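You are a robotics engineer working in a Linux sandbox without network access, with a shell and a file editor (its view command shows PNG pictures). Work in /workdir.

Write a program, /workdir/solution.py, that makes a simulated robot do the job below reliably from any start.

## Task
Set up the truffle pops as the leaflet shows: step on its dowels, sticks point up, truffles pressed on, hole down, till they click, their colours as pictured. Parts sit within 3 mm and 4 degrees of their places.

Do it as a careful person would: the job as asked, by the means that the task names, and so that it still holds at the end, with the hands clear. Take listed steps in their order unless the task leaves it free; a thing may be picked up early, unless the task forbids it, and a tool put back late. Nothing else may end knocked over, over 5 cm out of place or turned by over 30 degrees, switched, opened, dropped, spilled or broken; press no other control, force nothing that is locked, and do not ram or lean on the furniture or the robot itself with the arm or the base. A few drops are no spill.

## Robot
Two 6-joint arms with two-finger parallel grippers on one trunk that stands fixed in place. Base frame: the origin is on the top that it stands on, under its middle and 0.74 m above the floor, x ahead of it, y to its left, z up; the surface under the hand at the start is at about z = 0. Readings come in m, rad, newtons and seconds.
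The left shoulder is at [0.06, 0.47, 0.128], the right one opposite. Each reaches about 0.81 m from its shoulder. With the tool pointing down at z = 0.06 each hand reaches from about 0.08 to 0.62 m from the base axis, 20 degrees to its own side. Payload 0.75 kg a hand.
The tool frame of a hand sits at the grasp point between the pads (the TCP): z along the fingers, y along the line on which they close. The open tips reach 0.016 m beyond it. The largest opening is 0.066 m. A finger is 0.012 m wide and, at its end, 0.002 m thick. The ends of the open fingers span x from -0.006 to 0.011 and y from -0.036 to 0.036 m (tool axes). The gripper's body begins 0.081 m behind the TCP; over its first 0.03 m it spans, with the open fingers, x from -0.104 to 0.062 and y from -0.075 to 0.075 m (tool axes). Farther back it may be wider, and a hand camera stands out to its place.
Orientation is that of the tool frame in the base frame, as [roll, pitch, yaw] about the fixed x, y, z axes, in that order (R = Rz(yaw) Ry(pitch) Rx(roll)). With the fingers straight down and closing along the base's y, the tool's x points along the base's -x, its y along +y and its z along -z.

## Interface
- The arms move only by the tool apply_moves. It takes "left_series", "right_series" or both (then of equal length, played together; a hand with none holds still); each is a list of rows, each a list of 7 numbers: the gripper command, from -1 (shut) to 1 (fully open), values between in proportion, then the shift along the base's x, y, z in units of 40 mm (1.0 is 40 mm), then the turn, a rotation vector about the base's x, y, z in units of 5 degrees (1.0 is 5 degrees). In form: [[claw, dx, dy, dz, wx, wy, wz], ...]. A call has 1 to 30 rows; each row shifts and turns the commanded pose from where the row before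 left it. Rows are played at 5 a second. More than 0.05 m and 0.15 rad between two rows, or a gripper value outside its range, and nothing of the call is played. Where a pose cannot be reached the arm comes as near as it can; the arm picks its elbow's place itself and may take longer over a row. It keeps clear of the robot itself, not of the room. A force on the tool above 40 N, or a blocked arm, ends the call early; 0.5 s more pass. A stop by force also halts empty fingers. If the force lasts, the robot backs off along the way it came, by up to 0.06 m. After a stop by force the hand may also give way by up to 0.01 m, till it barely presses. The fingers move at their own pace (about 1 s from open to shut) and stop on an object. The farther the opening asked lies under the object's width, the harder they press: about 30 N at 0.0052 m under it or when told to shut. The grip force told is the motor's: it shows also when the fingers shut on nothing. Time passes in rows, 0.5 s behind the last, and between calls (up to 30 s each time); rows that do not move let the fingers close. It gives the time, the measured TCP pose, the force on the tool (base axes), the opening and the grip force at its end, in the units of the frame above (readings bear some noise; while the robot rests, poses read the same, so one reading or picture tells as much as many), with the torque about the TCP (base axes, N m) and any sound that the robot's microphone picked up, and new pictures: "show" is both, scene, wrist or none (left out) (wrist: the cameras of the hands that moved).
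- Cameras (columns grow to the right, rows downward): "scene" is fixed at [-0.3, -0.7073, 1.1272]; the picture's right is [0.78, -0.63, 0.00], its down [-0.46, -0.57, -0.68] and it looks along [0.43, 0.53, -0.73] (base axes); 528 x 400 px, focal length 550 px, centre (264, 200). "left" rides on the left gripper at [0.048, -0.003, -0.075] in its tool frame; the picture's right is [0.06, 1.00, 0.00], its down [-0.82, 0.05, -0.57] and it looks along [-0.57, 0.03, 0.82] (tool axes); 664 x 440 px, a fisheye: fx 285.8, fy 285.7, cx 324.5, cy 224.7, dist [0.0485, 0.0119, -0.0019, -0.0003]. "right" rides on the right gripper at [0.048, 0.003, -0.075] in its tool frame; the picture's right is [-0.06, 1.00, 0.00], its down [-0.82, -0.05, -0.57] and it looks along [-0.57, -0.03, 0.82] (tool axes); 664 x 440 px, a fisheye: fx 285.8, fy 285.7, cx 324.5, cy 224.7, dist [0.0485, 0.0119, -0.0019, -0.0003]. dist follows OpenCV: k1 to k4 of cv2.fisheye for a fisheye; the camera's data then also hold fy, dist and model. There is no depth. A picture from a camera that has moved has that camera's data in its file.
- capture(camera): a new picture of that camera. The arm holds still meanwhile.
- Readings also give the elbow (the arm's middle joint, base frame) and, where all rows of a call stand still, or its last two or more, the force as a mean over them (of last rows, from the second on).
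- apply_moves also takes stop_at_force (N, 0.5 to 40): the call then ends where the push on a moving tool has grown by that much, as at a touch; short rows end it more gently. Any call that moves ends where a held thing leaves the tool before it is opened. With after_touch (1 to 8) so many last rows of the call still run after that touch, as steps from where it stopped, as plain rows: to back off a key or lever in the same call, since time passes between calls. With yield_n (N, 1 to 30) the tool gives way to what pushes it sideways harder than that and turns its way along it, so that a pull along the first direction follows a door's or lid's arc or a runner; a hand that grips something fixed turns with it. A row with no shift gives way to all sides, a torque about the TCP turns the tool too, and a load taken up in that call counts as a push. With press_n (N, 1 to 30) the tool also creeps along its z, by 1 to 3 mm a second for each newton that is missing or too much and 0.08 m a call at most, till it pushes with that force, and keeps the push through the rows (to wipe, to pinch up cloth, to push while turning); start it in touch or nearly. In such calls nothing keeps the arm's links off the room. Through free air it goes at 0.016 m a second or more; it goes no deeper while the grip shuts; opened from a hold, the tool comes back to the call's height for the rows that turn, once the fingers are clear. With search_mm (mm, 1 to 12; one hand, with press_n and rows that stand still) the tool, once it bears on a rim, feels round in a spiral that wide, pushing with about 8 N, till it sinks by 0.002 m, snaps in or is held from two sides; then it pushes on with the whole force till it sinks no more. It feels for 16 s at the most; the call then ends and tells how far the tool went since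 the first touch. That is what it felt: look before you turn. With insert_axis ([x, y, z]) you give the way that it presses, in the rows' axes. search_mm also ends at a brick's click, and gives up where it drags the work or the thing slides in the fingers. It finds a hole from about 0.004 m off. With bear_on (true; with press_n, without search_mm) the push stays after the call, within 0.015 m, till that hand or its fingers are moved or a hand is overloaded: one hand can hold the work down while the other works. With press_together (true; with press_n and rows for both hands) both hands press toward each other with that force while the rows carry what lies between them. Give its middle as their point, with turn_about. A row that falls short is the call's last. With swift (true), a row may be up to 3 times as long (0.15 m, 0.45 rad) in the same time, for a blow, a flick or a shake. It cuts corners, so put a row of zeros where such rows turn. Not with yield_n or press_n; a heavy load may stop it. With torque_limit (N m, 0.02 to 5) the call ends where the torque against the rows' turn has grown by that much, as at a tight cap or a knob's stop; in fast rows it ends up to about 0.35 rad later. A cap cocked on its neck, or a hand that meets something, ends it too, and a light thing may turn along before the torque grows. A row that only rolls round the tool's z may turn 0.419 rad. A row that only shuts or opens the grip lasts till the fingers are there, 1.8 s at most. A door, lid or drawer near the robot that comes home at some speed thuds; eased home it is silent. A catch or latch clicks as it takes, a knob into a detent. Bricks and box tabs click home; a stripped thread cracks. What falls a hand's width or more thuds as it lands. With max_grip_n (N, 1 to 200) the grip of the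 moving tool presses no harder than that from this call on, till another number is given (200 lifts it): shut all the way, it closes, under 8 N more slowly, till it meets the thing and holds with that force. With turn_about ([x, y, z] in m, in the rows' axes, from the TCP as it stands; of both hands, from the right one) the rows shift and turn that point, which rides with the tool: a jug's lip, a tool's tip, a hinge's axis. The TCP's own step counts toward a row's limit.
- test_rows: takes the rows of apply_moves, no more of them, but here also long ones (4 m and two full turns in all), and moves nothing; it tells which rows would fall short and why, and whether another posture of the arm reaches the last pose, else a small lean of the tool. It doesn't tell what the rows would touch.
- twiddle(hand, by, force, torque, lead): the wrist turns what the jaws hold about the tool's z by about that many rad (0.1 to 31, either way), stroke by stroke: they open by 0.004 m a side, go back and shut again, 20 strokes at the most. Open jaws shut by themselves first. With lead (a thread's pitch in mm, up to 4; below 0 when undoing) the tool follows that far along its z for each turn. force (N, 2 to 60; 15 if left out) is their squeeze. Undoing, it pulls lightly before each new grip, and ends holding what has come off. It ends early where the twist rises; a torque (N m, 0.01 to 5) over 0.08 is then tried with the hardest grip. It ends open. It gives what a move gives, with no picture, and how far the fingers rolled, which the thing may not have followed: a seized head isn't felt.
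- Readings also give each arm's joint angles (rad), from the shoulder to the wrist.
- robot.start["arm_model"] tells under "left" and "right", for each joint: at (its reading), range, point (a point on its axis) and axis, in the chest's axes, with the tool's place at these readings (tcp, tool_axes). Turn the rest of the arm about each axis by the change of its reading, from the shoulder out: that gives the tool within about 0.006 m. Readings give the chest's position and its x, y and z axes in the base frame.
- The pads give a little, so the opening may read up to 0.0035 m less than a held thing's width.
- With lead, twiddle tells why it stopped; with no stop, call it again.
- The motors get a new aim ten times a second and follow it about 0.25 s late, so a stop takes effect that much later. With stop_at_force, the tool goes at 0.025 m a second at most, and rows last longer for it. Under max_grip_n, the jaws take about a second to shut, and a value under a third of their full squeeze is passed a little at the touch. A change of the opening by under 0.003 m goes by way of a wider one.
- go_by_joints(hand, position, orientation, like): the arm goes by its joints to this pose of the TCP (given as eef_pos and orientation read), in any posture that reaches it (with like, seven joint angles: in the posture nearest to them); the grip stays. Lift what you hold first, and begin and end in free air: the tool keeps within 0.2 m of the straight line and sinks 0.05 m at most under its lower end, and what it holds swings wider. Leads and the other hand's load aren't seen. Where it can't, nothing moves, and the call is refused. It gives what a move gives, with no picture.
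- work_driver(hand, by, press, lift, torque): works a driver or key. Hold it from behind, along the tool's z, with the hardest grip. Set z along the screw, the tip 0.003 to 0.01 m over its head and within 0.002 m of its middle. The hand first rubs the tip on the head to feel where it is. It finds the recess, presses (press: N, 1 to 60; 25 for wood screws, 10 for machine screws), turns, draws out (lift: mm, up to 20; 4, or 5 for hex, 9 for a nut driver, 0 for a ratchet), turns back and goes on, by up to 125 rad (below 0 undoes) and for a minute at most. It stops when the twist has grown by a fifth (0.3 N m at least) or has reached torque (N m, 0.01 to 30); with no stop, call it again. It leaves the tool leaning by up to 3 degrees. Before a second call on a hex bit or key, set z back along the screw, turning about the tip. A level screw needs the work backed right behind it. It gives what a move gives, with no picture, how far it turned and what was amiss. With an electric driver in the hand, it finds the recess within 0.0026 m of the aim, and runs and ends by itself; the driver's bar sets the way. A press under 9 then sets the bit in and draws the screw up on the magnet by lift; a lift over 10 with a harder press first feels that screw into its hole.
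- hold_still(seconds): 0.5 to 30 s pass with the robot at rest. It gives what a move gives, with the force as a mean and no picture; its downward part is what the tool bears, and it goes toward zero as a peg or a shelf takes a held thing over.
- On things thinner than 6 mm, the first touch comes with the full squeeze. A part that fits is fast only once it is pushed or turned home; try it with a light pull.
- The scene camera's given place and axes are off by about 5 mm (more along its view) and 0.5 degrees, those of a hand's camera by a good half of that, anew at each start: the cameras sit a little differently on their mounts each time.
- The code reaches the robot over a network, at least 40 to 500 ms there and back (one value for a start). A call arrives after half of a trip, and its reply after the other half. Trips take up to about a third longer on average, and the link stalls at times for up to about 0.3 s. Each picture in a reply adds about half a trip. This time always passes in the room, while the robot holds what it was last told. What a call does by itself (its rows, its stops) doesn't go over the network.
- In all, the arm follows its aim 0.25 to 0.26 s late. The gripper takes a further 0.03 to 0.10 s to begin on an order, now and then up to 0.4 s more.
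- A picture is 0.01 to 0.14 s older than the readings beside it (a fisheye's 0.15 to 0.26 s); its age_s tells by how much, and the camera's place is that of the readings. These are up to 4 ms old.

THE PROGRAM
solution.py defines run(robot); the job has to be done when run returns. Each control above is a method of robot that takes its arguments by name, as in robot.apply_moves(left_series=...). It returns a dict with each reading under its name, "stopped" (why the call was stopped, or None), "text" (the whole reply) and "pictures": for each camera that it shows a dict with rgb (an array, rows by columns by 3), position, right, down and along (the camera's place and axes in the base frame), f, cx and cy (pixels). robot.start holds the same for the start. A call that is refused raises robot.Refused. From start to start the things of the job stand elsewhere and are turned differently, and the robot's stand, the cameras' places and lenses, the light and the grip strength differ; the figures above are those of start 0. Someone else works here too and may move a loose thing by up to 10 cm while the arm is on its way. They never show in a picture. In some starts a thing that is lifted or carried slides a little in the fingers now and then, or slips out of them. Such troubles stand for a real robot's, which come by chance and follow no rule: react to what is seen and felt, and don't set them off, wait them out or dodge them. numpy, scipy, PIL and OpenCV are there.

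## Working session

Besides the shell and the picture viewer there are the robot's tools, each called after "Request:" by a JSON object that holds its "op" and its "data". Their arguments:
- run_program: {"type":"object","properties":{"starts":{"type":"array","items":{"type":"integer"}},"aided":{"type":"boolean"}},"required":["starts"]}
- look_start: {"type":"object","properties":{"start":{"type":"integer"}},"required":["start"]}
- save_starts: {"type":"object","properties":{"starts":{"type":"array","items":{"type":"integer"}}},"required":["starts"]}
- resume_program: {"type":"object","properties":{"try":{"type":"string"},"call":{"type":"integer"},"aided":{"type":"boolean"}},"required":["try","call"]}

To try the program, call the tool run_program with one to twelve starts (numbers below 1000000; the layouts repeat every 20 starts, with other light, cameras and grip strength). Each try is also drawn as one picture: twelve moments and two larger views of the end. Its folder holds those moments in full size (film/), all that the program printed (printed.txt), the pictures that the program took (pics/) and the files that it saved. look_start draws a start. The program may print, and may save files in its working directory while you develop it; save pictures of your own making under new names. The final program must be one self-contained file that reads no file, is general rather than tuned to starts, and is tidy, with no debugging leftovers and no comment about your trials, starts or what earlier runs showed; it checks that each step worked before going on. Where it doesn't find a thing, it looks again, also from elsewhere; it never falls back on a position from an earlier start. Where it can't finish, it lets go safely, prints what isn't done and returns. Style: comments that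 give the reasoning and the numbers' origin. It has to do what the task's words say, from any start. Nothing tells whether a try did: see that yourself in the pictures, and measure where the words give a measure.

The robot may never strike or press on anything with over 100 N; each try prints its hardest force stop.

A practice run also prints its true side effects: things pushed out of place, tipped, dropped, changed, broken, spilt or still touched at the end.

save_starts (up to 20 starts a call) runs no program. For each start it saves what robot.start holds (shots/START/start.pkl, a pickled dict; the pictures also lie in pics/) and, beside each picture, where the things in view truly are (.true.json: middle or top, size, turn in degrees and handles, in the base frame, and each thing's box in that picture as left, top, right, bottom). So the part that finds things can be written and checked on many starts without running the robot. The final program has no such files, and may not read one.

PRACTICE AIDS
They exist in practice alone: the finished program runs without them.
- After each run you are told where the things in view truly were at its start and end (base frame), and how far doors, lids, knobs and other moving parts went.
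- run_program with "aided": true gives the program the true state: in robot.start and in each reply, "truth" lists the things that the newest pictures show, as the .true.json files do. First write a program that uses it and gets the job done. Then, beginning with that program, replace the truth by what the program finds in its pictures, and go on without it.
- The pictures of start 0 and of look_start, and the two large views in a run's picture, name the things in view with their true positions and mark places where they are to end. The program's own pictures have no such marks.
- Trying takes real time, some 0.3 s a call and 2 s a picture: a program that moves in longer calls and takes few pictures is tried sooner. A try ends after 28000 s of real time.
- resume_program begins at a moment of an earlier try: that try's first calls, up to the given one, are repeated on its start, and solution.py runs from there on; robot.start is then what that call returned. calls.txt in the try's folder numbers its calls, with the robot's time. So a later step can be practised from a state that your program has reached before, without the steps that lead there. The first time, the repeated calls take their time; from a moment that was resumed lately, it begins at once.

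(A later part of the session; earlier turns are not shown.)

```bash
cd /workdir && cat src/40_shapes.py
```

```text
# ---------------------------------------------------------------------------
# The parts. Sizes are those of the kit, measured with the hand cameras. A block's frame lies
# in the middle of its top, x along its length.
# ---------------------------------------------------------------------------

BOARD_Z = 0.014                          # top of the white board on the counter
SIZE = {"stand": np.array([0.220, 0.110, 0.022]),
        "step": np.array([0.220, 0.044, 0.030]),
        "holder": np.array([0.162, 0.0825, 0.030])}
TOP_Z = {"stand": 0.040, "step": 0.044, "holder": 0.044}
COLOUR = {"stand": "blue", "step": "blue", "holder": "wood"}
COLUMNS = (-0.081, -0.027, 0.027, 0.081)  # the stick holes of both rows
DOWELS = (-0.054, 0.054)
ROW_Y = 0.029                            # dowels on the +y side, the lower holes opposite
DOWEL_HEIGHT = 0.014
STEP_SEAT = pose([0, ROW_Y, SIZE["step"][2]])
MOUTH = 0.0008                           # a hole looks dark from under its chamfer on
STICK_LENGTH, STICK_RADIUS, POINT_RADIUS = 0.100, 0.0025, 0.001
DEPTH = {"stand": 0.018, "holder": 0.024}  # of their holes
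TRUFFLE_RADIUS = 0.0162
THROAT_RADIUS = 0.0140                   # its hole looks dark from this near its middle on
# The eight places in the stand's frame, as the leaflet reads: the step's row, then the lower.
PLACES = np.array([[x, ROW_Y, SIZE["step"][2]] for x in COLUMNS] + [[x, -ROW_Y, 0] for x in COLUMNS])
SLOTS = np.array([[x, y, 0] for y in (-0.025, 0.025) for x in (-0.063, -0.021, 0.021, 0.063)])
HOLES = {"stand": PLACES, "holder": SLOTS}
STEP_HOLES = np.array([[x, 0, -MOUTH] for x in COLUMNS + DOWELS])


def step_shape(eye):
    return {"blue": block_outline(SIZE["step"], eye)}, STEP_HOLES


def stand_shape(step_on, step_above, filled):
    def shape(eye):
        outline = block_outline(SIZE["stand"], eye)
        holes = [PLACES[i] - UP * MOUTH for i in range(0 if step_on else 4, 8) if i not in filled]
        if step_on:
            outline = np.concatenate([outline, block_outline(SIZE["step"], eye, STEP_SEAT[:3, 3])])
            holes += list(carry(STEP_SEAT, STEP_HOLES[4:]))
        elif step_above:  # the step's own edge would be taken for the one that it hides
            outline = outline[outline[:, :, 1].min(axis=1) < 0]
        return {"blue": outline}, holes
    return shape


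def holder_shape(filled):
    def shape(eye):
        sticks = [rod_outline(SLOTS[i] + UP * 0.005, SLOTS[i] + UP * 0.068, STICK_RADIUS, eye) for i in filled]
        return {"wood": np.concatenate([block_outline(SIZE["holder"], eye)] + sticks)}, []
    return shape


def fingers_shape(opening):
    """Three edges of each finger: its end, its far inner edge and its near outer edge."""
    corners = np.array([[4.8, 0, 16], [-4.8, 0, 16], [-25.2, 5.6, -40], [4.85, 1.55, 16], [12.95, 19.6, -25]])

    def shape(eye):
        fingers = [(corners / 1000 + Y * opening / 2) * [1, side, 1] for side in (-1, 1)]
        edges = [facing(f[[[0, 1], [1, 2], [3, 4]]], eye, f.mean(axis=0)) for f in fingers]
        return {"dark": np.concatenate(edges)}, []
    return shape


def find_block(view, name, taken=None):
    """Where a block of this size and colour best fits the picture, to about a centimetre.

    The picture is laid out on the plane of the block's top, and a rectangle that wants the
    colour inside and none round it is tried at each place and turn. `taken` is the stand's pose
    when the step, which has the same colour, is sought. Gives the pose, or None.
    """
    cell = 0.005
    x, y = np.meshgrid(np.arange(-0.02, 0.64, cell), np.arange(-0.6, 0.6, cell), indexing="ij")
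    points = np.dstack([x, y, np.full_like(x, TOP_Z[name] - 0.008)])
    pixels = view.pixels(points)
    coloured = sample(view.tint(COLOUR[name]), pixels) > (0.13 if COLOUR[name] == "blue" else 0.4)
    grey = sample(view.light, pixels) > 0.3 * view.white  # the black robot hides: no vote
    votes = np.where(coloured, 1.0, -1.0 * grey) * view.shows(pixels)
    if taken is not None:
        on_stand = np.abs(carry(inv(taken), points)[..., :2]) < SIZE["stand"][:2] / 2 + 0.01
        votes[on_stand.all(axis=2)] = -1
    u, v = np.mgrid[-28:29, -28:29] * cell
    best, found = 0.35, None
    for yaw in np.arange(0, 180, 4) * DEG:
        beyond = np.maximum(np.abs(u * np.cos(yaw) + v * np.sin(yaw)) - SIZE[name][0] / 2,
                            np.abs(v * np.cos(yaw) - u * np.sin(yaw)) - SIZE[name][1] / 2)
        inside, around = 1.0 * (beyond < 0), 1.0 * ((beyond > 0.005) & (beyond < 0.025))
        score = cv2.filter2D(votes, -1, inside) - 0.5 * cv2.filter2D(np.maximum(votes, 0), -1, around)
        score = cv2.GaussianBlur(score, (0, 0), 1) / inside.sum()
        if score.max() > best:
            best, at = score.max(), np.unravel_index(score.argmax(), score.shape)
            found = pose([x[at], y[at], TOP_Z[name]], turn(UP * yaw))
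    return found


def stick_match(view, frame, feet, ways, buried=0.0, shaded=False):
    """The contrast, up to 1, at the sides, the point and the foot of sticks that are tried out.

    Feet and directions are given in `frame`, which itself is given in the camera's. Between the
    fingers the point is `shaded`, and shows by its darkness more than by its colour.
    """
    feet, ways = carry(frame, feet), ways @ frame[:3, :3].T
    lengths = np.r_[np.linspace(buried + 0.005, 0.090, 11), 0.096]
    radii = np.interp(lengths, [0.092, STICK_LENGTH], [STICK_RADIUS, POINT_RADIUS])[:, None]
    axis = feet[:, None] + ways[:, None] * lengths[:, None]
    side = unit(np.cross(ways, feet))
    tips = feet + ways * STICK_LENGTH

    def contrast(points, outward, image=view.tint("tan")):
        step = outward * norm(points, axis=-1, keepdims=True) * 1.3 / view.focal[0]
        inner, outer = (sample(image, view.project(points + k * step)) for k in (-1, 1))
        return np.tanh((inner - outer) / 0.3) * view.shows(view.project(points))

    sides = sum(contrast(axis + radii * s[:, None], s[:, None]).mean(axis=1) for s in (side, -side)) / 2
    onward = unit(np.cross(tips, side))
    point = contrast(tips + onward * POINT_RADIUS / 2, onward)
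    if shaded:
        point += contrast(tips + onward * POINT_RADIUS / 2, onward, -view.light / view.white)
    return sides, point, contrast(feet + np.cross(ways, side) * STICK_RADIUS, unit(np.cross(side, feet)))


class Stick:
    """A stick's pose fitted near a guess (camera frame; origin at the foot, z to the point).

    It may have slid along itself, and swung about the place `pivot` above its foot. `ranges`
    are those of grid: the lean toward x and y, and the slide.
    """

    def __init__(self, view, guess, pivot, ranges, buried=0.0, shaded=False):
        tried = grid(*ranges)
        ways = unit(np.c_[tried[:, :2], np.ones(len(tried))])
        feet = UP * pivot + ways * (tried[:, 2:] - pivot)
        sides, point, foot = stick_match(view, guess, feet, ways, buried, shaded)
        oddness = norm(tried / [0.1, 0.1, 0.01], axis=1)
        best = np.argmax(sides + 0.4 * point + (0 if buried else 0.4 * foot) - 0.04 * oddness)
        self.pose = guess @ pose(feet[best], turn_between(UP, ways[best]))
        self.sides, self.point, self.foot = sides[best], point[best], foot[best]


def flavour_of(rgb):
    """Name a colour by where its green lies between its red and blue, whatever the light."""
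    red, green, blue = rgb
    hue = (red - green) / max(red - blue, 1.0)
    return "almond" if hue < 0.56 else "cocoa" if hue < 1.02 else "raspberry"


class Ball:
    """A truffle's outline fitted near a guess (camera frame): its middle, cover and flavour."""

    def __init__(self, view, guess, reach):
        rays, inward = view.edges("warm")
        way, radius = unit(guess), np.arcsin(min(0.9, TRUFFLE_RADIUS / norm(guess)))
        near = angle(rays, way) < radius + 2 * reach / view.focal[0]
        rays, inward = rays[near], inward[near]
        self.middle, self.cover, self.flavour = guess, 0.0, None
        for gate in np.geomspace(reach, 0.8 + 5 * radius, 7) / view.focal[0]:
            toward = unit(way - rays * (rays @ way)[:, None])
            miss = angle(rays, way) - radius
            good = (np.abs(miss) < gate) & (np.sum(toward * inward, axis=1) > 0.85)
            if good.sum() < 10:
                return
            slope = np.c_[toward, -np.ones(len(rays))][good]
            change = np.linalg.solve(slope.T @ slope + np.diag([0.1, 0.1, 0.1, 2.0])
                                     + 1e3 * np.outer(np.r_[way, 0], np.r_[way, 0]), -slope.T @ miss[good])
            way, radius = unit(way + change[:3]), max(radius + change[3], 0.005)
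        self.middle = way * TRUFFLE_RADIUS / np.sin(radius)
        self.cover = len(np.unique(np.floor(heading(toward[good].T) / (15 * DEG)))) / 24
        disc = np.concatenate([circle(12) * share for share in (0.25, 0.5, 0.7)])
        disc = view.project(way) + disc * radius * view.focal
        warm = sample(view.tint("warm"), disc) > 0.15
        if warm.mean() > 0.6:
            self.flavour = flavour_of(np.median(sample(view.soft, disc)[warm], axis=0))

    def hole(self, view):
        """The way that its hole faces, in the camera's frame, or None if it isn't on this side.

        A hole is about half as bright as all of a ring round it. The almond's flecks are
        lighter, and a finger in front of the truffle would darken the ring too.
        """
        red = cv2.GaussianBlur(view.rgb[..., 0], (0, 0), 0.0007 * view.focal[0] / norm(self.middle))
        flat = grid((0.9, 45), (0.9, 45))
        flat = flat[norm(flat, axis=1) < 0.9]
        ways = np.c_[flat, -np.sqrt(1 - np.sum(flat ** 2, axis=1))] @ turn_between(UP, self.middle).T
        across = unit(np.cross(ways, X))

        def ring(radius, opening):
            rim = circle(12) @ np.stack([across, np.cross(ways, across)], axis=1)
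            points = ways[:, None] * np.cos(opening * DEG) + rim * np.sin(opening * DEG)
            return sample(red, view.project(self.middle + radius * points))

        core, around = ring(THROAT_RADIUS, 6).mean(axis=1), ring(0.0148, 24)
        share = (core + 2) / (around.min(axis=1) + 2)
        best = share.argmin()
        self.darkness = share[best]  #DEV
        if share[best] > 0.65:
            return None
        weight = np.maximum(0.6 * core[best] + 0.4 * around[best].min() - core, 0)
        return unit((weight * (angle(ways, ways[best]) < 20 * DEG)) @ ways)


def find_truffles(view, height=0.027):
    """The truffles lying in a picture, as (middle in the base frame, Ball)."""
    rays, inward = view.edges("warm")
    eye, axes = view.frame[:3, 3], view.frame[:3, :3]
    ways = rays
    for _ in range(2):  # each edge point votes for a middle one radius inward
        distance = (eye[2] - height) / np.maximum(-ways @ axes[2], 0.05)
        ways = unit(rays + inward * (TRUFFLE_RADIUS / distance)[:, None])
    votes = (ways * distance[:, None])[distance < 0.55]
    found = []
    while len(votes):
        tree = KDTree(votes)
        rim = 2 * np.pi * TRUFFLE_RADIUS * view.focal[0] / norm(votes, axis=1)
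        share = tree.query_ball_point(votes, 0.005, return_length=True) / rim
        if share.max() < 0.25:
            break
        guess = votes[share.argmax()]
        votes = votes[norm(votes - guess, axis=1) > 0.015]
        ball = Ball(view, guess, 5)
        middle = carry(view.frame, ball.middle)
        # Its size tells its distance: a printed one or a dowel would hang in the air or be buried.
        if ball.flavour and ball.cover > 0.45 and abs(middle[2] - height) < 0.018 + 0.07 * eye[2]:
            way = unit(middle - eye)
            found.append((eye + way * (height - eye[2]) / way[2], ball))
    return found


def read_leaflet(view):
    """The eight flavours in the panel FROM ABOVE and the panel's middle, or None.

    That panel is the one blue patch that encloses eight coloured discs. It shows the step's
    row on top, so its left to right is the stand's x.
    """
    blue = (view.tint("blue") > 0.09).astype(np.uint8)
    for outline in cv2.findContours(blue, cv2.RETR_EXTERNAL, cv2.CHAIN_APPROX_SIMPLE)[0]:
        hull = cv2.convexHull(outline)
        area = cv2.contourArea(hull)
        if area < 600:
            continue
        panel = cv2.fillConvexPoly(np.zeros_like(blue), hull, 1)
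        _, labels, boxes, middles = cv2.connectedComponentsWithStats(panel * (view.tint("warm") > 0.1))
        discs = np.array([i for i in range(1, len(boxes)) if boxes[i, cv2.CC_STAT_AREA] > area / 120])
        if len(discs) != 8:
            continue
        rays = view.rays(middles[discs]) @ view.frame[:3, :3].T
        left, high = rays[:, 1] / rays[:, 0], rays[:, 2] / rays[:, 0]
        order = np.concatenate([row[np.argsort(-left[row])] for row in np.argsort(-high).reshape(2, 4)])
        seen = np.c_[left, high][order]
        mapping = cv2.findHomography(seen, PLACES[:, :2].copy())[0]
        if mapping is None or np.abs(cv2.perspectiveTransform(seen[None], mapping) - PLACES[:, :2]).max() > 0.004:
            continue
        core = circle(8) * np.sqrt(area) * 0.03
        ahead = 0.067 / (seen[::4, 0] - seen[3::4, 0]).mean()  # a printed row is 67 mm long
        return ([flavour_of(sample(view.soft, middles[i] + core).mean(axis=0)) for i in discs[order]],
                view.frame[:3, 3] + ahead * np.r_[1, seen.mean(axis=0)])
    return None
```

```bash
cd /workdir && cat src/50_arm.py src/60_room.py
```

```text
# ---------------------------------------------------------------------------
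# What is known: the arms' errors and the blocks' poses, in one Kalman filter
# ---------------------------------------------------------------------------

HANDS = ("left", "right")


class Belief:
    """Each picture of a block corrects both the block's pose and the arm that took it.

    The hands lie up to 6 degrees from their readings. That is put down to an offset of each
    joint, sag under gravity, an offset of the tool, play in the gears and the reading's noise.
    """

    OFFSET, SAG, TOOL, PLAY, NOISE = (slice(6 * i, 6 * i + 6) for i in range(5))
    ARM_SPREAD = np.r_[np.array([1, 1, 1, 2.5, 1.5, 2.5]) * DEG,
                       [1e-6, 0.015, 0.015, 0.015, 0.02, 1e-6],
                       [0.001] * 3, [0.4 * DEG] * 3,
                       np.array([0.1, 0.08, 0.1, 0.4, 0.4, 0.25]) * DEG,
                       [0.0003] * 3, [0.08 * DEG] * 3]
    PAD_X = 0.0029  # the middle of the pads, which is the tool's origin here, from the given TCP

    def __init__(self, chains):
        self.chains = chains
        self.part = {hand: slice(30 * i, 30 * i + 30) for i, hand in enumerate(HANDS)}
        self.part.update({name: slice(60 + 6 * i, 66 + 6 * i) for i, name in enumerate(SIZE)})
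        self.spread = np.diag(np.r_[self.ARM_SPREAD, self.ARM_SPREAD, np.ones(18)] ** 2)
        self.errors = {hand: np.zeros(30) for hand in HANDS}
        for errors in self.errors.values():
            errors[self.TOOL][0] = self.PAD_X
        self.blocks = {}

    def _joint_errors(self, hand, joints):
        errors, lever = self.errors[hand], self.chains[hand].forward(joints)[1][2]
        return errors[self.OFFSET] + errors[self.PLAY] - errors[self.SAG] * lever

    def tool(self, hand, joints):
        """Where the tool truly is at these joint readings."""
        flange = self.chains[hand].forward(joints + self._joint_errors(hand, joints))[0]
        return flange @ nudge(self.errors[hand][self.TOOL] + self.errors[hand][self.NOISE])

    def joints(self, hand, tool):
        """The motors' angles at which the tool truly has this pose."""
        joints = self.chains[hand].joints(tool @ inv(nudge(self.errors[hand][self.TOOL])))
        return joints - self._joint_errors(hand, joints)

    def moved(self, hand, way):
        """The play is new after some 10 cm of travel, the noise at every reading."""
        keep = np.ones(len(self.spread))
        mine = keep[self.part[hand]]
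        mine[self.PLAY], mine[self.NOISE] = np.exp(-(way + 0.002) / 0.1), 0
        self.errors[hand] *= mine
        self.spread *= np.outer(keep, keep)
        self.spread[self.part[hand], self.part[hand]] += np.diag((1 - mine ** 2) * self.ARM_SPREAD ** 2)

    def place(self, name, frame):
        """Begin anew with a block that was found roughly; it lies about level."""
        part = self.part[name]
        self.blocks[name] = frame
        self.spread[part, :] = self.spread[:, part] = 0
        self.spread[part, part] = np.diag(np.square([0.012, 0.012, 0.001, 0.8 * DEG, 0.8 * DEG, 5 * DEG]))

    def touched(self, name, times=1.0):
        """The block may have slid a little, or rocked on the board's edge."""
        part = self.part[name]
        self.spread[part, part] += np.diag(np.square(times * np.r_[0.001, 0.001, 0.0004, 0.8 * DEG, 0.5 * DEG, 0.5 * DEG]))

    def fit(self, arm, view, name, shape):
        """Fit a block to the arm's newest picture; nothing is learnt from it yet."""
        block, tool = self.blocks[name], arm.tool
        jacobian = self.chains[arm.hand].forward(arm.joints)[1]
        own_axes = np.kron(np.eye(2), tool[:3, :3])
        lever = np.eye(6)
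        lever[:3, 3:] = np.cross(block[:3, 3] - tool[:3, 3], np.eye(3))
        effect = np.zeros((6, len(self.spread)))
        effect[:, self.part[name]] = np.eye(6)
        effect[:, self.part[arm.hand]] = -np.kron(np.eye(2), block[:3, :3].T) @ lever @ np.hstack(
            [jacobian, -jacobian * jacobian[2], own_axes, jacobian, own_axes])
        spread = effect @ self.spread @ effect.T
        guess = inv(view.frame) @ block
        doubt = np.sqrt(np.diag(spread)[:3].max() + 0.01 * np.diag(spread)[3:].max())
        fit = Fit(view, shape, guess, spread, min(45, 6 + 3 * doubt * view.focal[0] / norm(guess[:3, 3])))
        fit.gain, fit.learnt = self.spread @ effect.T @ inv(spread), spread - fit.spread
        return fit

    def learn(self, fit):
        change = fit.gain @ fit.change
        self.spread -= fit.gain @ fit.learnt @ fit.gain.T
        self.spread = (self.spread + self.spread.T) / 2
        for hand in HANDS:
            self.errors[hand] += change[self.part[hand]]
        for name in self.blocks:
            self.blocks[name] = self.blocks[name] @ nudge(change[self.part[name]])


# ---------------------------------------------------------------------------
# Moving an arm
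# ---------------------------------------------------------------------------

WIDEST = 0.066


class Setback(Exception):
    """A step didn't work out; the job lets go safely, looks again and tries anew."""


def between(start, end, share, hand_length=0.2):
    """A pose on the way from one to another. The wrist goes straight, so it stays in reach."""
    axes = turn(share * turn_of(end[:3, :3] @ start[:3, :3].T)) @ start[:3, :3]
    wrists = [frame[:3, 3] - hand_length * frame[:3, 2] for frame in (start, end)]
    return pose(wrists[0] + share * (wrists[1] - wrists[0]) + hand_length * axes[:, 2], axes)


def path_through(frames, pace):
    """Poses at most `pace` and 0.11 rad apart, from behind the first frame to the last."""
    path = []
    for start, end in zip(frames, frames[1:]):
        change = nudge_of(inv(start) @ end)
        count = int(np.ceil(max(norm(change[:3]) / pace, norm(change[3:]) / 0.11, 1e-9)))
        path += [between(start, end, (i + 1) / count) for i in range(count)]
    return path


class Arm:
    """One arm with its gripper and camera. All its poses are true ones, not readings."""

    # A joint stays put till its command is this far ahead (friction over stiffness), in rad.
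    SLACK = np.array([5.0, 8.5, 7.5, 2.0, 2.0, 1.5]) / 1000
    PLAY = np.array([4.0, 0, 0, 10, 8, 4]) / 1000  # a motor turns this far before its link follows

    def __init__(self, robot, hand, belief):
        self.robot, self.hand, self.belief = robot, hand, belief
        self.chain, self.side = belief.chains[hand], 1 if hand == "left" else -1
        self.grip, self.view = 1.0, View(robot.start["pictures"][hand])
        self.cast = self.view.cast
        self._take(robot.start)
        self.command, self.load, self.clicks = self.reading, None, 0
        # The given mount is some millimetres off; find_mount mends that.
        self.mount = pose(-X * belief.PAD_X) @ inv(self.reading) @ self.view.frame

    def _take(self, reply):
        def read(name):
            return np.array(reply[f"{self.hand}_{name}"], float)
        self.reading = pose(read("eef_pos"), Rotation.from_euler("xyz", read("orientation")).as_matrix())
        self.joints = self.chain.joints(self.reading)
        self.opening = float(read("opening"))
        self.force = read("contact_force")  #DEV

    @property
    def tool(self):
        return self.belief.tool(self.hand, self.joints)

    @property
    def camera(self):
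        return self.tool @ self.mount

    def look(self):
        """A picture, with fresh readings since a resting arm still creeps a little."""
        self._play([[self.grip] + [0.0] * 6], look=True)
        return self.view

    def find_mount(self, view):
        """Fit the camera's place on the hand to the open fingers' outline."""
        doubt = np.diag(np.square([0.004] * 3 + [0.3 * DEG] * 3))
        fit = Fit(view, fingers_shape(self.opening), inv(self.mount), doubt, 35)
        found = fit.support[[1, 2, 4, 5]].min() > 60
        if found:
            self.mount = inv(fit.pose)
        return found

    def _play(self, rows, look=False):
        """Play rows in calls of 30. A stop of any kind is a setback."""
        for first in range(0, len(rows), 30):
            show = "wrist" if look and first + 30 >= len(rows) else "none"
            reply = self.robot.apply_moves(**{f"{self.hand}_series": rows[first:first + 30]}, show=show)
            before = self.reading
            self._take(reply)
            way = nudge_of(inv(before) @ self.reading)
            self.belief.moved(self.hand, norm(way[:3]) + 0.2 * norm(way[3:]))
            sounds = " ".join(line for line in reply["text"].splitlines() if line.startswith("heard"))
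            self.clicks += "snap" in sounds or "click" in sounds
            if reply["stopped"]:
                self.command = self.reading  # the robot has put its command about there
                raise Setback(f"the {self.hand} arm was stopped: {reply['stopped']}")
        if look:
            self.view = View(reply["pictures"][self.hand], self.cast)
            self.view.frame = self.camera

    def _send(self, joint_path, look=False):
        """Command a series of joint angles."""
        frames = [self.command] + [self.chain.forward(joints)[0] for joints in joint_path]
        frames = frames[:1] + path_through(frames, 0.045)
        self.command = frames[-1]
        self._play([[self.grip, *((b[:3, 3] - a[:3, 3]) / 0.04).tolist(),
                     *(turn_of(b[:3, :3] @ a[:3, :3].T) / (5 * DEG)).tolist()]
                    for a, b in zip(frames, frames[1:])], look)

    def go(self, *waypoints, pace=0.035, look=False, free=True):
        """Move through poses and come to rest at the last, `pace` m a row.

        Each joint's command leads by its slack; the last row takes the lead away, or the arm
        would creep on. Where a move through `free` air ends tells where the robot's command
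        lies, which no reading gives.
        """
        path = path_through([self.tool, *waypoints], pace)
        joints = np.array([self.belief.joints(self.hand, frame) for frame in [self.tool] + path])
        led = joints[1:] + self.SLACK * np.clip(np.diff(joints, axis=0) * len(path) / 0.002, -1, 1)
        self._send([*led, led[-1], joints[-1]], look)
        if free:
            far_off = norm(self.reading[:3, 3] - self.command[:3, 3]) > 0.004
            self.command = between(self.command, self.reading, 0.8 if far_off else 0.4)

    def come_down(self, target):
        """Reach a pose from a little above it, each joint always from the same side, and look.

        Friction and play then err alike every time, so a second go can make up for the first.
        """
        end, above = (self.belief.joints(self.hand, raised(target, height)) for height in (0, 0.005))
        side = np.where(end - above > -0.001, 1, -1)
        start, finish = above - side * (self.PLAY + self.SLACK), end + side * self.SLACK
        self._send([start, start, above + side * self.SLACK, finish, finish, end], look=True)
        self.command = between(self.command, self.reading, 0.65)

    def ease(self):
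        """Take the load off without moving."""
        self._send([self.joints])

    def set_grip(self, opening, look=False):
        self.grip = float(np.clip(2 * opening / WIDEST - 1, -1, 1))
        if look or abs(opening - self.opening) > 0.001:
            self._play([[self.grip] + [0.0] * 6] * 2, look)

# ---------------------------------------------------------------------------
# Keeping clear of things
# ---------------------------------------------------------------------------


def hand_boxes(opening):
    """The hand as boxes (lowest and highest corner) in the tool's frame.

    Measured in side views from the other hand: wedge-shaped fingers, their carriages, the rail,
    the small camera, the large housing opposite it, and the wrist.
    """
    depth = np.array([16, 8, 0, -10, -20, -30, -40, -57]) / 1000
    width = np.array([7.5, 10.5, 14, 18, 22, 26, 31]) / 1000
    thickness = np.array([5, 8.5, 13, 17.5, 21.5, 25, 28]) / 1000
    boxes = []
    for side in (-1, 1):
        for near, far, x, y in [*zip(depth, depth[1:], width, thickness), (-0.057, -0.081, 0.022, 0.030)]:
            across = sorted([side * opening / 2, side * (opening / 2 + y)])
            boxes.append([[-x, across[0], far], [x, across[1], near]])
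    boxes += [[[-0.038, -0.077, -0.115], [0.028, 0.077, -0.081]],
              [[0.028, -0.012, -0.096], [0.064, 0.012, -0.070]],
              [[-0.115, -0.026, -0.160], [-0.038, 0.026, -0.103]],
              [[-0.040, -0.040, -0.230], [0.040, 0.040, -0.115]]]
    return np.array(boxes)


def beads(points, radius):
    """Obstacles are balls: rows of x, y, z and radius."""
    points = np.reshape(points, (-1, 3))
    return np.c_[points, np.full(len(points), radius)]


def block_beads(frame, size):
    steps = [np.linspace(-s / 2, s / 2, int(s / 0.011) + 2) for s in size[:2]]
    return beads(carry(frame, [[x, y, 0] for x in steps[0] for y in steps[1]]), 0.001)


def stick_beads(foot):
    return beads(carry(foot, np.outer(np.linspace(0.002, STICK_LENGTH - 0.002, 13), UP)), STICK_RADIUS)


def lowest(tool, boxes):
    """The height of the lowest corner of boxes that ride on the tool."""
    return tool[2, 3] + (boxes * tool[2, :3]).min(axis=1).sum(axis=1).min()


def clearance(tool, boxes, obstacles):
    """The least gap between boxes that ride on the tool and the obstacles, up to 3 cm."""
    local = carry(inv(tool), obstacles[:, :3])
    near = np.all((local > boxes[:, 0].min(axis=0) - 0.045) & (local < boxes[:, 1].max(axis=0) + 0.045), axis=1)
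    outside = np.maximum(boxes[:, 0] - local[near, None], local[near, None] - boxes[:, 1])
    gaps = norm(np.maximum(outside, 0), axis=2) + np.minimum(outside.max(axis=2), 0) - obstacles[near, 3:]
    return gaps.min(initial=0.03)


class Load:
    """What a hand holds: a step, stick or truffle, and its pose in the tool's frame.

    A truffle's frame lies in its middle, with the hole along -z.
    """

    # The height in its frame at which it is gripped, and how far out on the fingers that lies.
    GRIP = {"step": (-0.008, 0.0), "stick": (0.078, 0.005), "truffle": (0.0, 0.008)}
    OPENING = {"step": 0.060, "stick": 0.019, "truffle": 0.045}  # 7 mm to spare on each side
    WIDTH = {"step": (0.038, 0.047), "stick": (0.0015, 0.007), "truffle": (0.026, 0.035)}  # as it reads

    def __init__(self, kind, frame, flavour=None):
        self.kind, self.frame, self.flavour = kind, frame, flavour

    @classmethod
    def hold(cls, kind, lean):
        """The pose in the tool's frame of an upright thing that is taken `lean` degrees aslant."""
        height, depth = cls.GRIP[kind]
        return pose(UP * depth) @ inv(pose(UP * height, tool_axes(0, lean * DEG)))

    def fills(self, opening):
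        return self.WIDTH[self.kind][0] < opening < self.WIDTH[self.kind][1]

    def boxes(self):
        points, half = {"step": (grid((0.1, 4), (0.008, 1), (0, 0)) - UP * 0.015, 0.015),
                        "stick": (grid((0, 0), (0, 0), (0.047, 5)) + UP * 0.05, 0.004),
                        "truffle": (np.zeros((1, 3)), 0.014)}[self.kind]
        return carry(self.frame, points)[:, None] + [[-half], [half]]
```

```bash
cd /workdir && cat src/70_bench.py
```

```text
# ---------------------------------------------------------------------------
# The bench: what lies where, looking for it, and getting about
# ---------------------------------------------------------------------------

ALL_ROUND = np.arange(0, 360, 15) * DEG
NO_WAY = (-np.inf, None)
SPOTS = grid((0.14, 7), (0.3, 15), (0, 0)) + [0.31, 0, BOARD_Z]  # where a truffle might be laid down


class Truffle:
    def __init__(self, middle, flavour, hole=-UP):
        self.middle, self.flavour, self.hole = middle, flavour, hole
        self.misses = 0


class Bench:
    def __init__(self, robot):
        self.robot = robot
        chest = robot.start["chest position"]
        self.belief = Belief({hand: Chain(robot.start["arm_model"][hand], chest) for hand in HANDS})
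        self.arms = [Arm(robot, hand, self.belief) for hand in HANDS]
        self.blocks = self.belief.blocks
        self.step_on = False
        self.filled = {"holder": set(range(len(SLOTS))), "stand": set()}  # holes that have a stick
        self.topped = set()  # places that have a truffle
        self.truffles = []  # those that lie loose
        self.flavours, self.panel = None, np.array([0.52, 0, 0.06])  # the leaflet, near till it is read
        self.flat = np.zeros(len(SPOTS), bool)

    def other(self, arm):
        return self.arms[arm is self.arms[0]]

    def carrier(self, kind):
        return next((arm for arm in self.arms if arm.load and arm.load.kind == kind), None)

    def socket(self, name, index):
        """The pose of a stick that stands in this hole."""
        return self.blocks[name] @ pose(HOLES[name][index] - UP * DEPTH[name])

    def pop(self, place):
        """The pose of the truffle at this place: the point reaches 1 mm past its middle."""
        return self.socket("stand", place) @ pose(UP * (STICK_LENGTH - 0.001))

    def shape(self, name):
        return {"stand": stand_shape(self.step_on, self.carrier("step"), self.filled["stand"]),
                "step": step_shape, "holder": holder_shape(self.filled["holder"])}[name]

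    # -- getting about ------------------------------------------------------

    def obstacles(self, but=()):
        """All that a hand must miss, leaving out what it is about to touch."""
        found = {name: block_beads(frame, SIZE[name]) for name, frame in self.blocks.items()}
        if self.step_on:
            found["step"] = block_beads(self.blocks["stand"] @ STEP_SEAT, SIZE["step"])
        for name in self.filled.keys() & self.blocks.keys():
            for index in self.filled[name]:
                found[name, index] = stick_beads(self.socket(name, index))
        for place in self.topped:
            found["pop", place] = beads(self.pop(place)[:3, 3], TRUFFLE_RADIUS + 0.002)
        for truffle in self.truffles:
            found[truffle] = beads(truffle.middle, TRUFFLE_RADIUS + 0.001)
        sheet = grid((0, 0), (0.22, 11), (0.14, 7)) + [0, 0.16, 0.08]  # the panel is its lower right corner
        found["leaflet"] = beads(self.panel + sheet + np.outer(0.005 + 0.3 * sheet[:, 2], X), 0.01)
        found["trunk"] = beads(np.outer(np.arange(0, 0.32, 0.02), UP), 0.05)
        return np.concatenate([balls for key, balls in found.items() if key not in but])

    @staticmethod
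    def lifted(arm, frame, z):
        """The pose raised to at least z, and drawn toward the shoulder if that is out of reach."""
        frame = at_height(frame, max(z, frame[2, 3]))
        wrist = arm.chain.to_wrist(frame)
        room = np.sqrt((arm.chain.upper + arm.chain.fore - 0.008) ** 2 - wrist[2] ** 2)
        return pose(level(heading(wrist)) * min(0, room - norm(wrist[:2]))) @ frame

    def travel(self, arm, target, look=False):
        """Rise, cross and come down, at the least height that clears everything by 2 cm."""
        other, boxes = self.other(arm), hand_boxes(arm.opening)
        if arm.load:
            boxes = np.concatenate([boxes, arm.load.boxes()])
        low, high = np.split(hand_boxes(other.opening), 2, axis=1)
        other_hand = carry(other.tool, low + (high - low) * (0.5 + grid(*[(0.5, 1)] * 3)))
        obstacles = np.concatenate([self.obstacles(), beads(other_hand, 0.012)])
        start, routes = arm.tool, []
        for z in np.arange(min(start[2, 3], target[2, 3], 0.26), 0.29, 0.02):
            first, last = (arm.chain.joints(self.lifted(arm, frame, z)) for frame in (start, target))
            count = int(np.abs((last - first) / [0.06, 0.06, 0.08, 0.1, 0.1, 0.1]).max()) + 2
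            crossing = [arm.chain.forward(joints)[0] for joints in np.linspace(first, last, count)]
            # A truffle, 5 cm high at most, may lie anywhere by now.
            gap = min(min(clearance(frame, boxes, obstacles), lowest(frame, boxes) - 0.04) for frame in crossing)
            routes.append((gap - 0.02 * z, z, crossing))
            if gap > 0.02:
                break
        _, z, crossing = max(routes, key=lambda route: route[0])
        if _ + 0.02 * z < 0.01: say('   tight travel', mm(_ + 0.02 * z))  #DEV
        rise, fall = ([self.lifted(arm, frame, h) for h in np.arange(frame[2, 3], z, 0.03)] for frame in (start, target))
        arm.go(*rise[1:], *crossing[::3], crossing[-1], *fall[:0:-1], target, look=look)

    def park(self, arm):
        rest = pose([0.30, arm.side * 0.42, 0.23], tool_axes(-arm.side * 12 * DEG, 10 * DEG))
        if norm(rest[:3, 3] - arm.tool[:3, 3]) > 0.03:
            self.travel(arm, rest)

    def best_turn(self, arm, frame, hold, opening, obstacles, turns=ALL_ROUND, watching=None):
        """How to turn a thing about the z of its pose `frame`, if the tool has it at `hold`.

        Gives the merit and the turn. Merit is the hand's gap to the obstacles, up to 12 mm, less
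        a little for a stretched, leaning or twisted arm and for a poor view of the block that it
        is `watching`.
        """
        boxes, best = hand_boxes(opening), NO_WAY
        obstacles = obstacles[norm(obstacles[:, :2] - frame[:2, 3], axis=1) < 0.24]
        for by in turns:
            tool = frame @ spun(by) @ inv(hold)
            spare = min(arm.chain.spare(tool), arm.chain.spare(raised(tool, 0.06)))
            if spare <= 0:
                continue
            merit = 0.2 * min(spare, 0.02) - 0.002 * abs(arm.chain.joints(tool)[5]) - 0.006 * angle(tool[:3, 2], -UP)
            if watching:
                marks = carry(self.blocks[watching], grid((0.5, 3), (0.5, 1), (0, 0)) * SIZE[watching])
                pixels = arm.view.project(carry(inv(tool @ arm.mount), marks))
                merit -= 0.015 * max(0, 0.45 - np.mean(arm.view.shows(pixels) & (pixels[:, 1] < 190)))
            if merit + 0.012 > best[0]:
                gap = min(clearance(raised(tool, h), boxes, obstacles) for h in (0, 0.015, 0.035, 0.06))
                gap = min(gap, lowest(tool, boxes[boxes[:, 1, 2] < -0.025]) - BOARD_Z - 0.008)  # over the tray's rim
                if gap > 0.001 and merit + min(gap, 0.012) > best[0]:
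                    best = merit + min(gap, 0.012), spun(by)
        return best

    # -- looking --------------------------------------------------------------

    def viewpoint(self, arm, point, height, lean=0, swing=0):
        """A pose whose camera, `height` above `point`, sees it just above the fingertips."""
        azimuth = heading(point - arm.chain.shoulder) + arm.side * swing * DEG
        for more in np.arange(0, 60, 4):
            axes = tool_axes(azimuth, (lean + more) * DEG)
            sight = axes @ [-np.sin(12 * DEG), 0, np.cos(12 * DEG)]
            tool = pose(point + sight * height / sight[2] - axes @ arm.mount[:3, 3], axes)
            if arm.chain.spare(tool) > 0.005:
                return tool
        raise Setback(f"the {arm.hand} hand can't look at {point.round(2)}")

    def peer(self, arm, point, height, lean=0, swing=0):
        """Look at a point from above, from higher up if something stands in the hand's way."""
        self.park(self.other(arm))
        for height in np.arange(height, height + 0.16, 0.03):
            tool = self.viewpoint(arm, point, height, lean, swing)
            if clearance(tool, hand_boxes(arm.opening), self.obstacles()) > 0.02:
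                break
        self.travel(arm, tool, look=True)

    def free_arm(self, point):
        """The empty hand that is nearest to a point, opened so that its fingers hide little."""
        arm = min(self.arms, key=lambda arm: (arm.load is not None, norm(point - arm.chain.shoulder)))
        arm.set_grip(WIDEST)
        return arm

    def sight(self, arm, name, least=0):
        """Learn from the arm's newest picture where a block is. False if it isn't there."""
        fit = self.belief.fit(arm, arm.view, name, self.shape(name))
        top = grid((1, 10), (1, 3), (0, 0)) * (SIZE[name] / 2 - 0.003)
        bare = arm.view.grey(arm.view.project(carry(fit.pose, top))).sum()
        good = fit.edge_count >= least and fit.surprise < 7 and bare < 7
        if not good or bare > 3: say('   sight', name, good, 'bare', bare, 'edges', fit.edge_count, 'surprise', round(fit.surprise, 1)); note('sight', arm.view, name=name, T=fit.pose)  #DEV
        if good:
            self.belief.learn(fit)
            arm.view.frame = arm.camera
        return good

    def rough(self, view, name):
        """Begin anew with a block where a picture shows it, facing as it did before."""
        frame = find_block(view, name, self.blocks.get("stand") if name == "step" else None)
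        if frame is not None:
            backward = frame[:3, 0] @ self.blocks.get(name, frame)[:3, 0] < 0
            self.belief.place(name, frame @ spun(np.pi * backward))
        return frame is not None

    def recognise(self, arm, name):
        """Find a block afresh in the arm's newest picture. The holes tell the stand's front."""
        if not self.rough(arm.view, name):
            return False
        if name != "holder" and not self.step_on:
            ways, holes = [self.blocks[name], self.blocks[name] @ spun(np.pi)], []
            for frame in ways:
                self.blocks[name] = frame
                holes.append(self.belief.fit(arm, arm.view, name, self.shape(name)).hole_count)
            self.blocks[name] = ways[int(np.argmax(holes))]
            if max(holes) < 2:
                return False
        return self.sight(arm, name, least=250)

    def sweep(self):
        """Look down on the whole bench, strip by strip; yields the arm after each picture."""
        for arm in self.arms[::-1]:
            if arm.load is None:
                self.park(self.other(arm))
                arm.set_grip(WIDEST)
                for x, y in ((0.16, 0.1), (0.29, 0.1), (0.42, 0.14), (0.44, 0.38), (0.33, 0.38), (0.21, 0.32)):
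                    azimuth = -arm.side * (0 if x > 0.25 or y < 0.2 else 20) * DEG
                    self.travel(arm, pose([x, arm.side * y, 0.23], tool_axes(azimuth, 2 * DEG)), look=True)
                    yield arm

    def locate(self, name):
        """Find a block: where it was last, where the scene camera shows it, then everywhere."""
        def seen_closely():
            middle = self.blocks[name][:3, 3]
            arm = self.free_arm(middle)
            self.peer(arm, middle, 0.26, swing=30)
            return self.recognise(arm, name)

        if name in self.blocks and seen_closely():
            return
        if self.rough(self.scene(), name) and seen_closely():
            return
        if not any(self.rough(arm.view, name) and seen_closely() for arm in self.sweep()):
            raise Setback(f"the {name} isn't to be seen")

    def scene(self):
        for arm in self.arms:
            self.park(arm)
        return View(self.robot.capture(camera="scene")["pictures"]["scene"])

    def note_truffles(self, view):
        """Bring the list of loose truffles up to date with a picture."""
        def steep(point):
            return angle(point - view.frame[:3, 3], -UP) < 50 * DEG

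        patch = grid((0.008, 1), (0.008, 1), (0, 0))
        self.truffles = [truffle for truffle in self.truffles
                         if not (steep(truffle.middle) and view.grey(view.pixels(truffle.middle + patch)).all())]
        for middle, ball in find_truffles(view):
            on_block = any(np.all(np.abs(carry(inv(frame), middle)[:2]) < SIZE[name][:2] / 2 + 0.005)
                           for name, frame in self.blocks.items())
            if steep(middle) and middle[0] < self.panel[0] + 0.02 and not on_block:
                known = [t for t in self.truffles if t.flavour == ball.flavour and norm((t.middle - middle)[:2]) < 0.028]
                if known:
                    known[0].middle = middle
                else:
                    self.truffles.append(Truffle(middle, ball.flavour))

    def note_all(self, view):
        """Take from an overhead picture the truffles, the flat free spots and the leaflet."""
        self.note_truffles(view)
        pixels = view.pixels(SPOTS[:, None] + grid((0.03, 3), (0.03, 3), (0, 0)))
        smooth = sample(ndimage.maximum_filter(view.roughness(), 11), pixels) < 0.025
        self.flat |= np.all(view.grey(pixels) & smooth, axis=1)
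        self.flavours, self.panel = read_leaflet(view) or (self.flavours, self.panel)

    def survey(self):
        """Find the blocks, learn both arms' errors on the stand, and read the leaflet."""
        for arm in self.arms:
            mounted = arm.find_mount(View(self.robot.start["pictures"][arm.hand]))
            self.park(arm)
            if not arm.find_mount(arm.look()) and not mounted:
                raise Setback(f"the {arm.hand} camera doesn't show its fingers")
        scene = self.scene()
        for name in SIZE:
            self.rough(scene, name)
        for name in ("holder", "stand", "step"):
            self.locate(name)
        for arm in self.arms:
            for height, lean, swing in ((0.2, 0, 70), (0.15, 25, 30), (0.17, 10, -35)):
                self.peer(arm, self.blocks["stand"][:3, 3], height, lean, swing)
                self.sight(arm, "stand", least=150) or self.recognise(arm, "stand")
                self.note_truffles(arm.view)
        for arm in self.sweep():
            self.note_all(arm.view)
            if self.flavours and len(self.truffles) >= len(PLACES):
                break
        if not self.flavours:
            raise Setback("the leaflet couldn't be read")
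```

```bash
cd /workdir && cat src/80_handling.py
```

```text
# ---------------------------------------------------------------------------
# Taking things up and fitting them, by eye
# ---------------------------------------------------------------------------


class Handling(Bench):
    def watch(self, arm, name):
        """Follow a block in the arm's newest picture; it may have been nudged meanwhile."""
        if not self.sight(arm, name):
            self.belief.touched(name, 3)
            if not self.sight(arm, name):
                raise Setback(f"the {name} isn't where it was")

    def check_load(self, arm, buried=0.0):
        """Measure in the newest picture how the load sits in the fingers: it may have slid."""
        load = arm.load
        if not load.fills(arm.opening):
            raise Setback(f"the {arm.hand} hand has no proper hold of the {load.kind}")
        frame = inv(arm.mount) @ load.frame
        if load.kind == "step":
            frame = Fit(arm.view, step_shape, frame, np.diag(np.square([0.004, 0.0005, 0.004, 0.01, 0.05, 0.01])), 25).pose
        elif load.kind == "stick":
            swing = (0, 0) if buried else (0.25, 30)
            for ranges in ((swing, (0, 0), (0.02, 20)), ((0.012, 3), (0.012, 3), (0.0015, 3))):
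                frame = Stick(arm.view, frame, Load.GRIP["stick"][0], ranges, buried, shaded=True).pose
        else:
            ball = max((Ball(arm.view, frame[:3, 3], reach) for reach in (12, 45)), key=lambda ball: ball.cover)
            if ball.cover < 0.4:
                raise Setback("the truffle isn't to be seen in the fingers")
            frame[:3, 3] = ball.middle
        d = nudge_of(inv(load.frame) @ arm.mount @ frame)  #DEV
        if norm(d[:3]) > .0012 or norm(d[3:]) > .02: say('   load moved', mm(d[:3]), (d[3:] / DEG).round(1)); note('load', arm.view, kind=load.kind, T=frame, T0=inv(arm.mount) @ load.frame)  #DEV
        load.frame = arm.mount @ frame

    def pick(self, arm, kind, frame, way, follow):
        """Grip a thing that has the pose `frame`, with the tool at `frame @ way`.

        `follow()` gives the thing's pose anew from the newest picture.
        """
        self.park(self.other(arm))
        arm.set_grip(Load.OPENING[kind])
        self.travel(arm, raised(frame @ way, 0.06), look=True)
        frame = follow()
        arm.go(raised(frame @ way, 0.04), raised(frame @ way, 0.01), pace=0.012, look=True)
        frame = follow()
        for _ in range(3):
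            arm.go(frame @ way, pace=0.006, look=True, free=False)
            frame = follow()
            miss = inv(arm.tool) @ frame @ way
            if np.all(np.abs(miss[:3, 3]) < [0.002, 0.0015, 0.0025]):
                break
        arm.set_grip(0, look=True)
        say('   grip', kind, 'tries', _ + 1, 'miss', mm(miss[:3, 3]), 'opening', arm.opening)  #DEV
        if not Load(kind, frame).fills(arm.opening):
            raise Setback(f"the {arm.hand} hand missed the {kind}")
        arm.load = Load(kind, inv(way))
        frame = follow()
        arm.load.frame = inv(arm.tool) @ frame

    def lift(self, arm, slowly):
        """Raise the load, slowly over the way that it is still in its hole."""
        start = arm.tool
        arm.go(raised(start, slowly), pace=0.005, free=False)
        arm.go(self.lifted(arm, start, start[2, 3] + 0.06), pace=0.015, look=True)
        self.check_load(arm)

    def hover(self, arm, seat, height):
        """Bring the load over the pose `seat()` on the stand, and see that all is as it was."""
        self.park(self.other(arm))
        target = raised(seat(), height) @ inv(arm.load.frame)
        self.travel(arm, self.lifted(arm, target, 0), look=True)
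        self.belief.touched("stand", 0.5)
        self.watch(arm, "stand")
        self.check_load(arm)

    def height_over(self, arm, seat, buried):
        """After a move in touch with the stand: how far the load still is above its seat."""
        self.belief.touched("stand")
        self.watch(arm, "stand")
        self.check_load(arm, buried)
        d = nudge_of(inv(seat()) @ arm.tool @ arm.load.frame); say('   over', mm(d[:3]), (d[3:] / DEG).round(1), arm.force, tl(arm))  #DEV
        return (inv(seat()) @ arm.tool @ arm.load.frame)[2, 3]

    def thread(self, arm, seat, entry):
        """Lower the load till hole and peg have engaged; they meet `entry` above `seat()`.

        One camera judges least well how far ahead a thing is, so further goes vary that.
        """
        for ahead in (0, 0.002, -0.002, 0.004, -0.004):
            shift = pose(level(heading(-arm.tool[:3, 0])) * ahead + UP * 0.006)
            for tolerance in (0.0005, 0.0006, 0.0008, 0.001, 0.0012, 0.0015):
                arm.come_down(shift @ seat() @ pose(UP * entry) @ inv(arm.load.frame))
                self.watch(arm, "stand")
                self.check_load(arm)
                miss = (arm.tool @ arm.load.frame)[:3, 3] - carry(shift @ seat(), UP * entry)
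                say('     settle', mm(miss))  #DEV
                if norm(miss[:2]) < tolerance:
                    break
            note('thread', arm.view, kind=arm.load.kind, T=arm.tool @ arm.load.frame, seat=seat())  #DEV
            arm.go(raised(arm.tool, -0.015 - miss[2]), pace=0.003, look=True, free=False)
            if self.height_over(arm, seat, entry) < entry - 0.0045:
                return
            say('   MISSED', arm.load.kind, ahead)  #DEV
            arm.go(raised(arm.tool, 0.01), pace=0.004, free=False)
            self.belief.touched("stand")
        raise Setback(f"the {arm.load.kind} doesn't engage")

    def push_home(self, arm, seat, buried):
        """Lower an engaged load to its seat. Each mm aimed beyond it presses with about 1 N."""
        for beyond in (0.003, 0.006, 0.009):
            arm.go(raised(seat(), -beyond) @ inv(arm.load.frame), pace=0.003, look=True, free=False)
            if self.height_over(arm, seat, buried) < 0.002:
                return
        raise Setback(f"the {arm.load.kind} doesn't go right down")

    def let_go(self, arm):
        """Open without jerking the load, rise clear of it and take a picture."""
        kind, arm.load = arm.load.kind, None
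        arm.ease()
        arm.set_grip(Load.OPENING[kind])
        start = arm.tool
        arm.go(raised(start, 0.035), self.lifted(arm, start, start[2, 3] + 0.06), pace=0.012, look=True)
```

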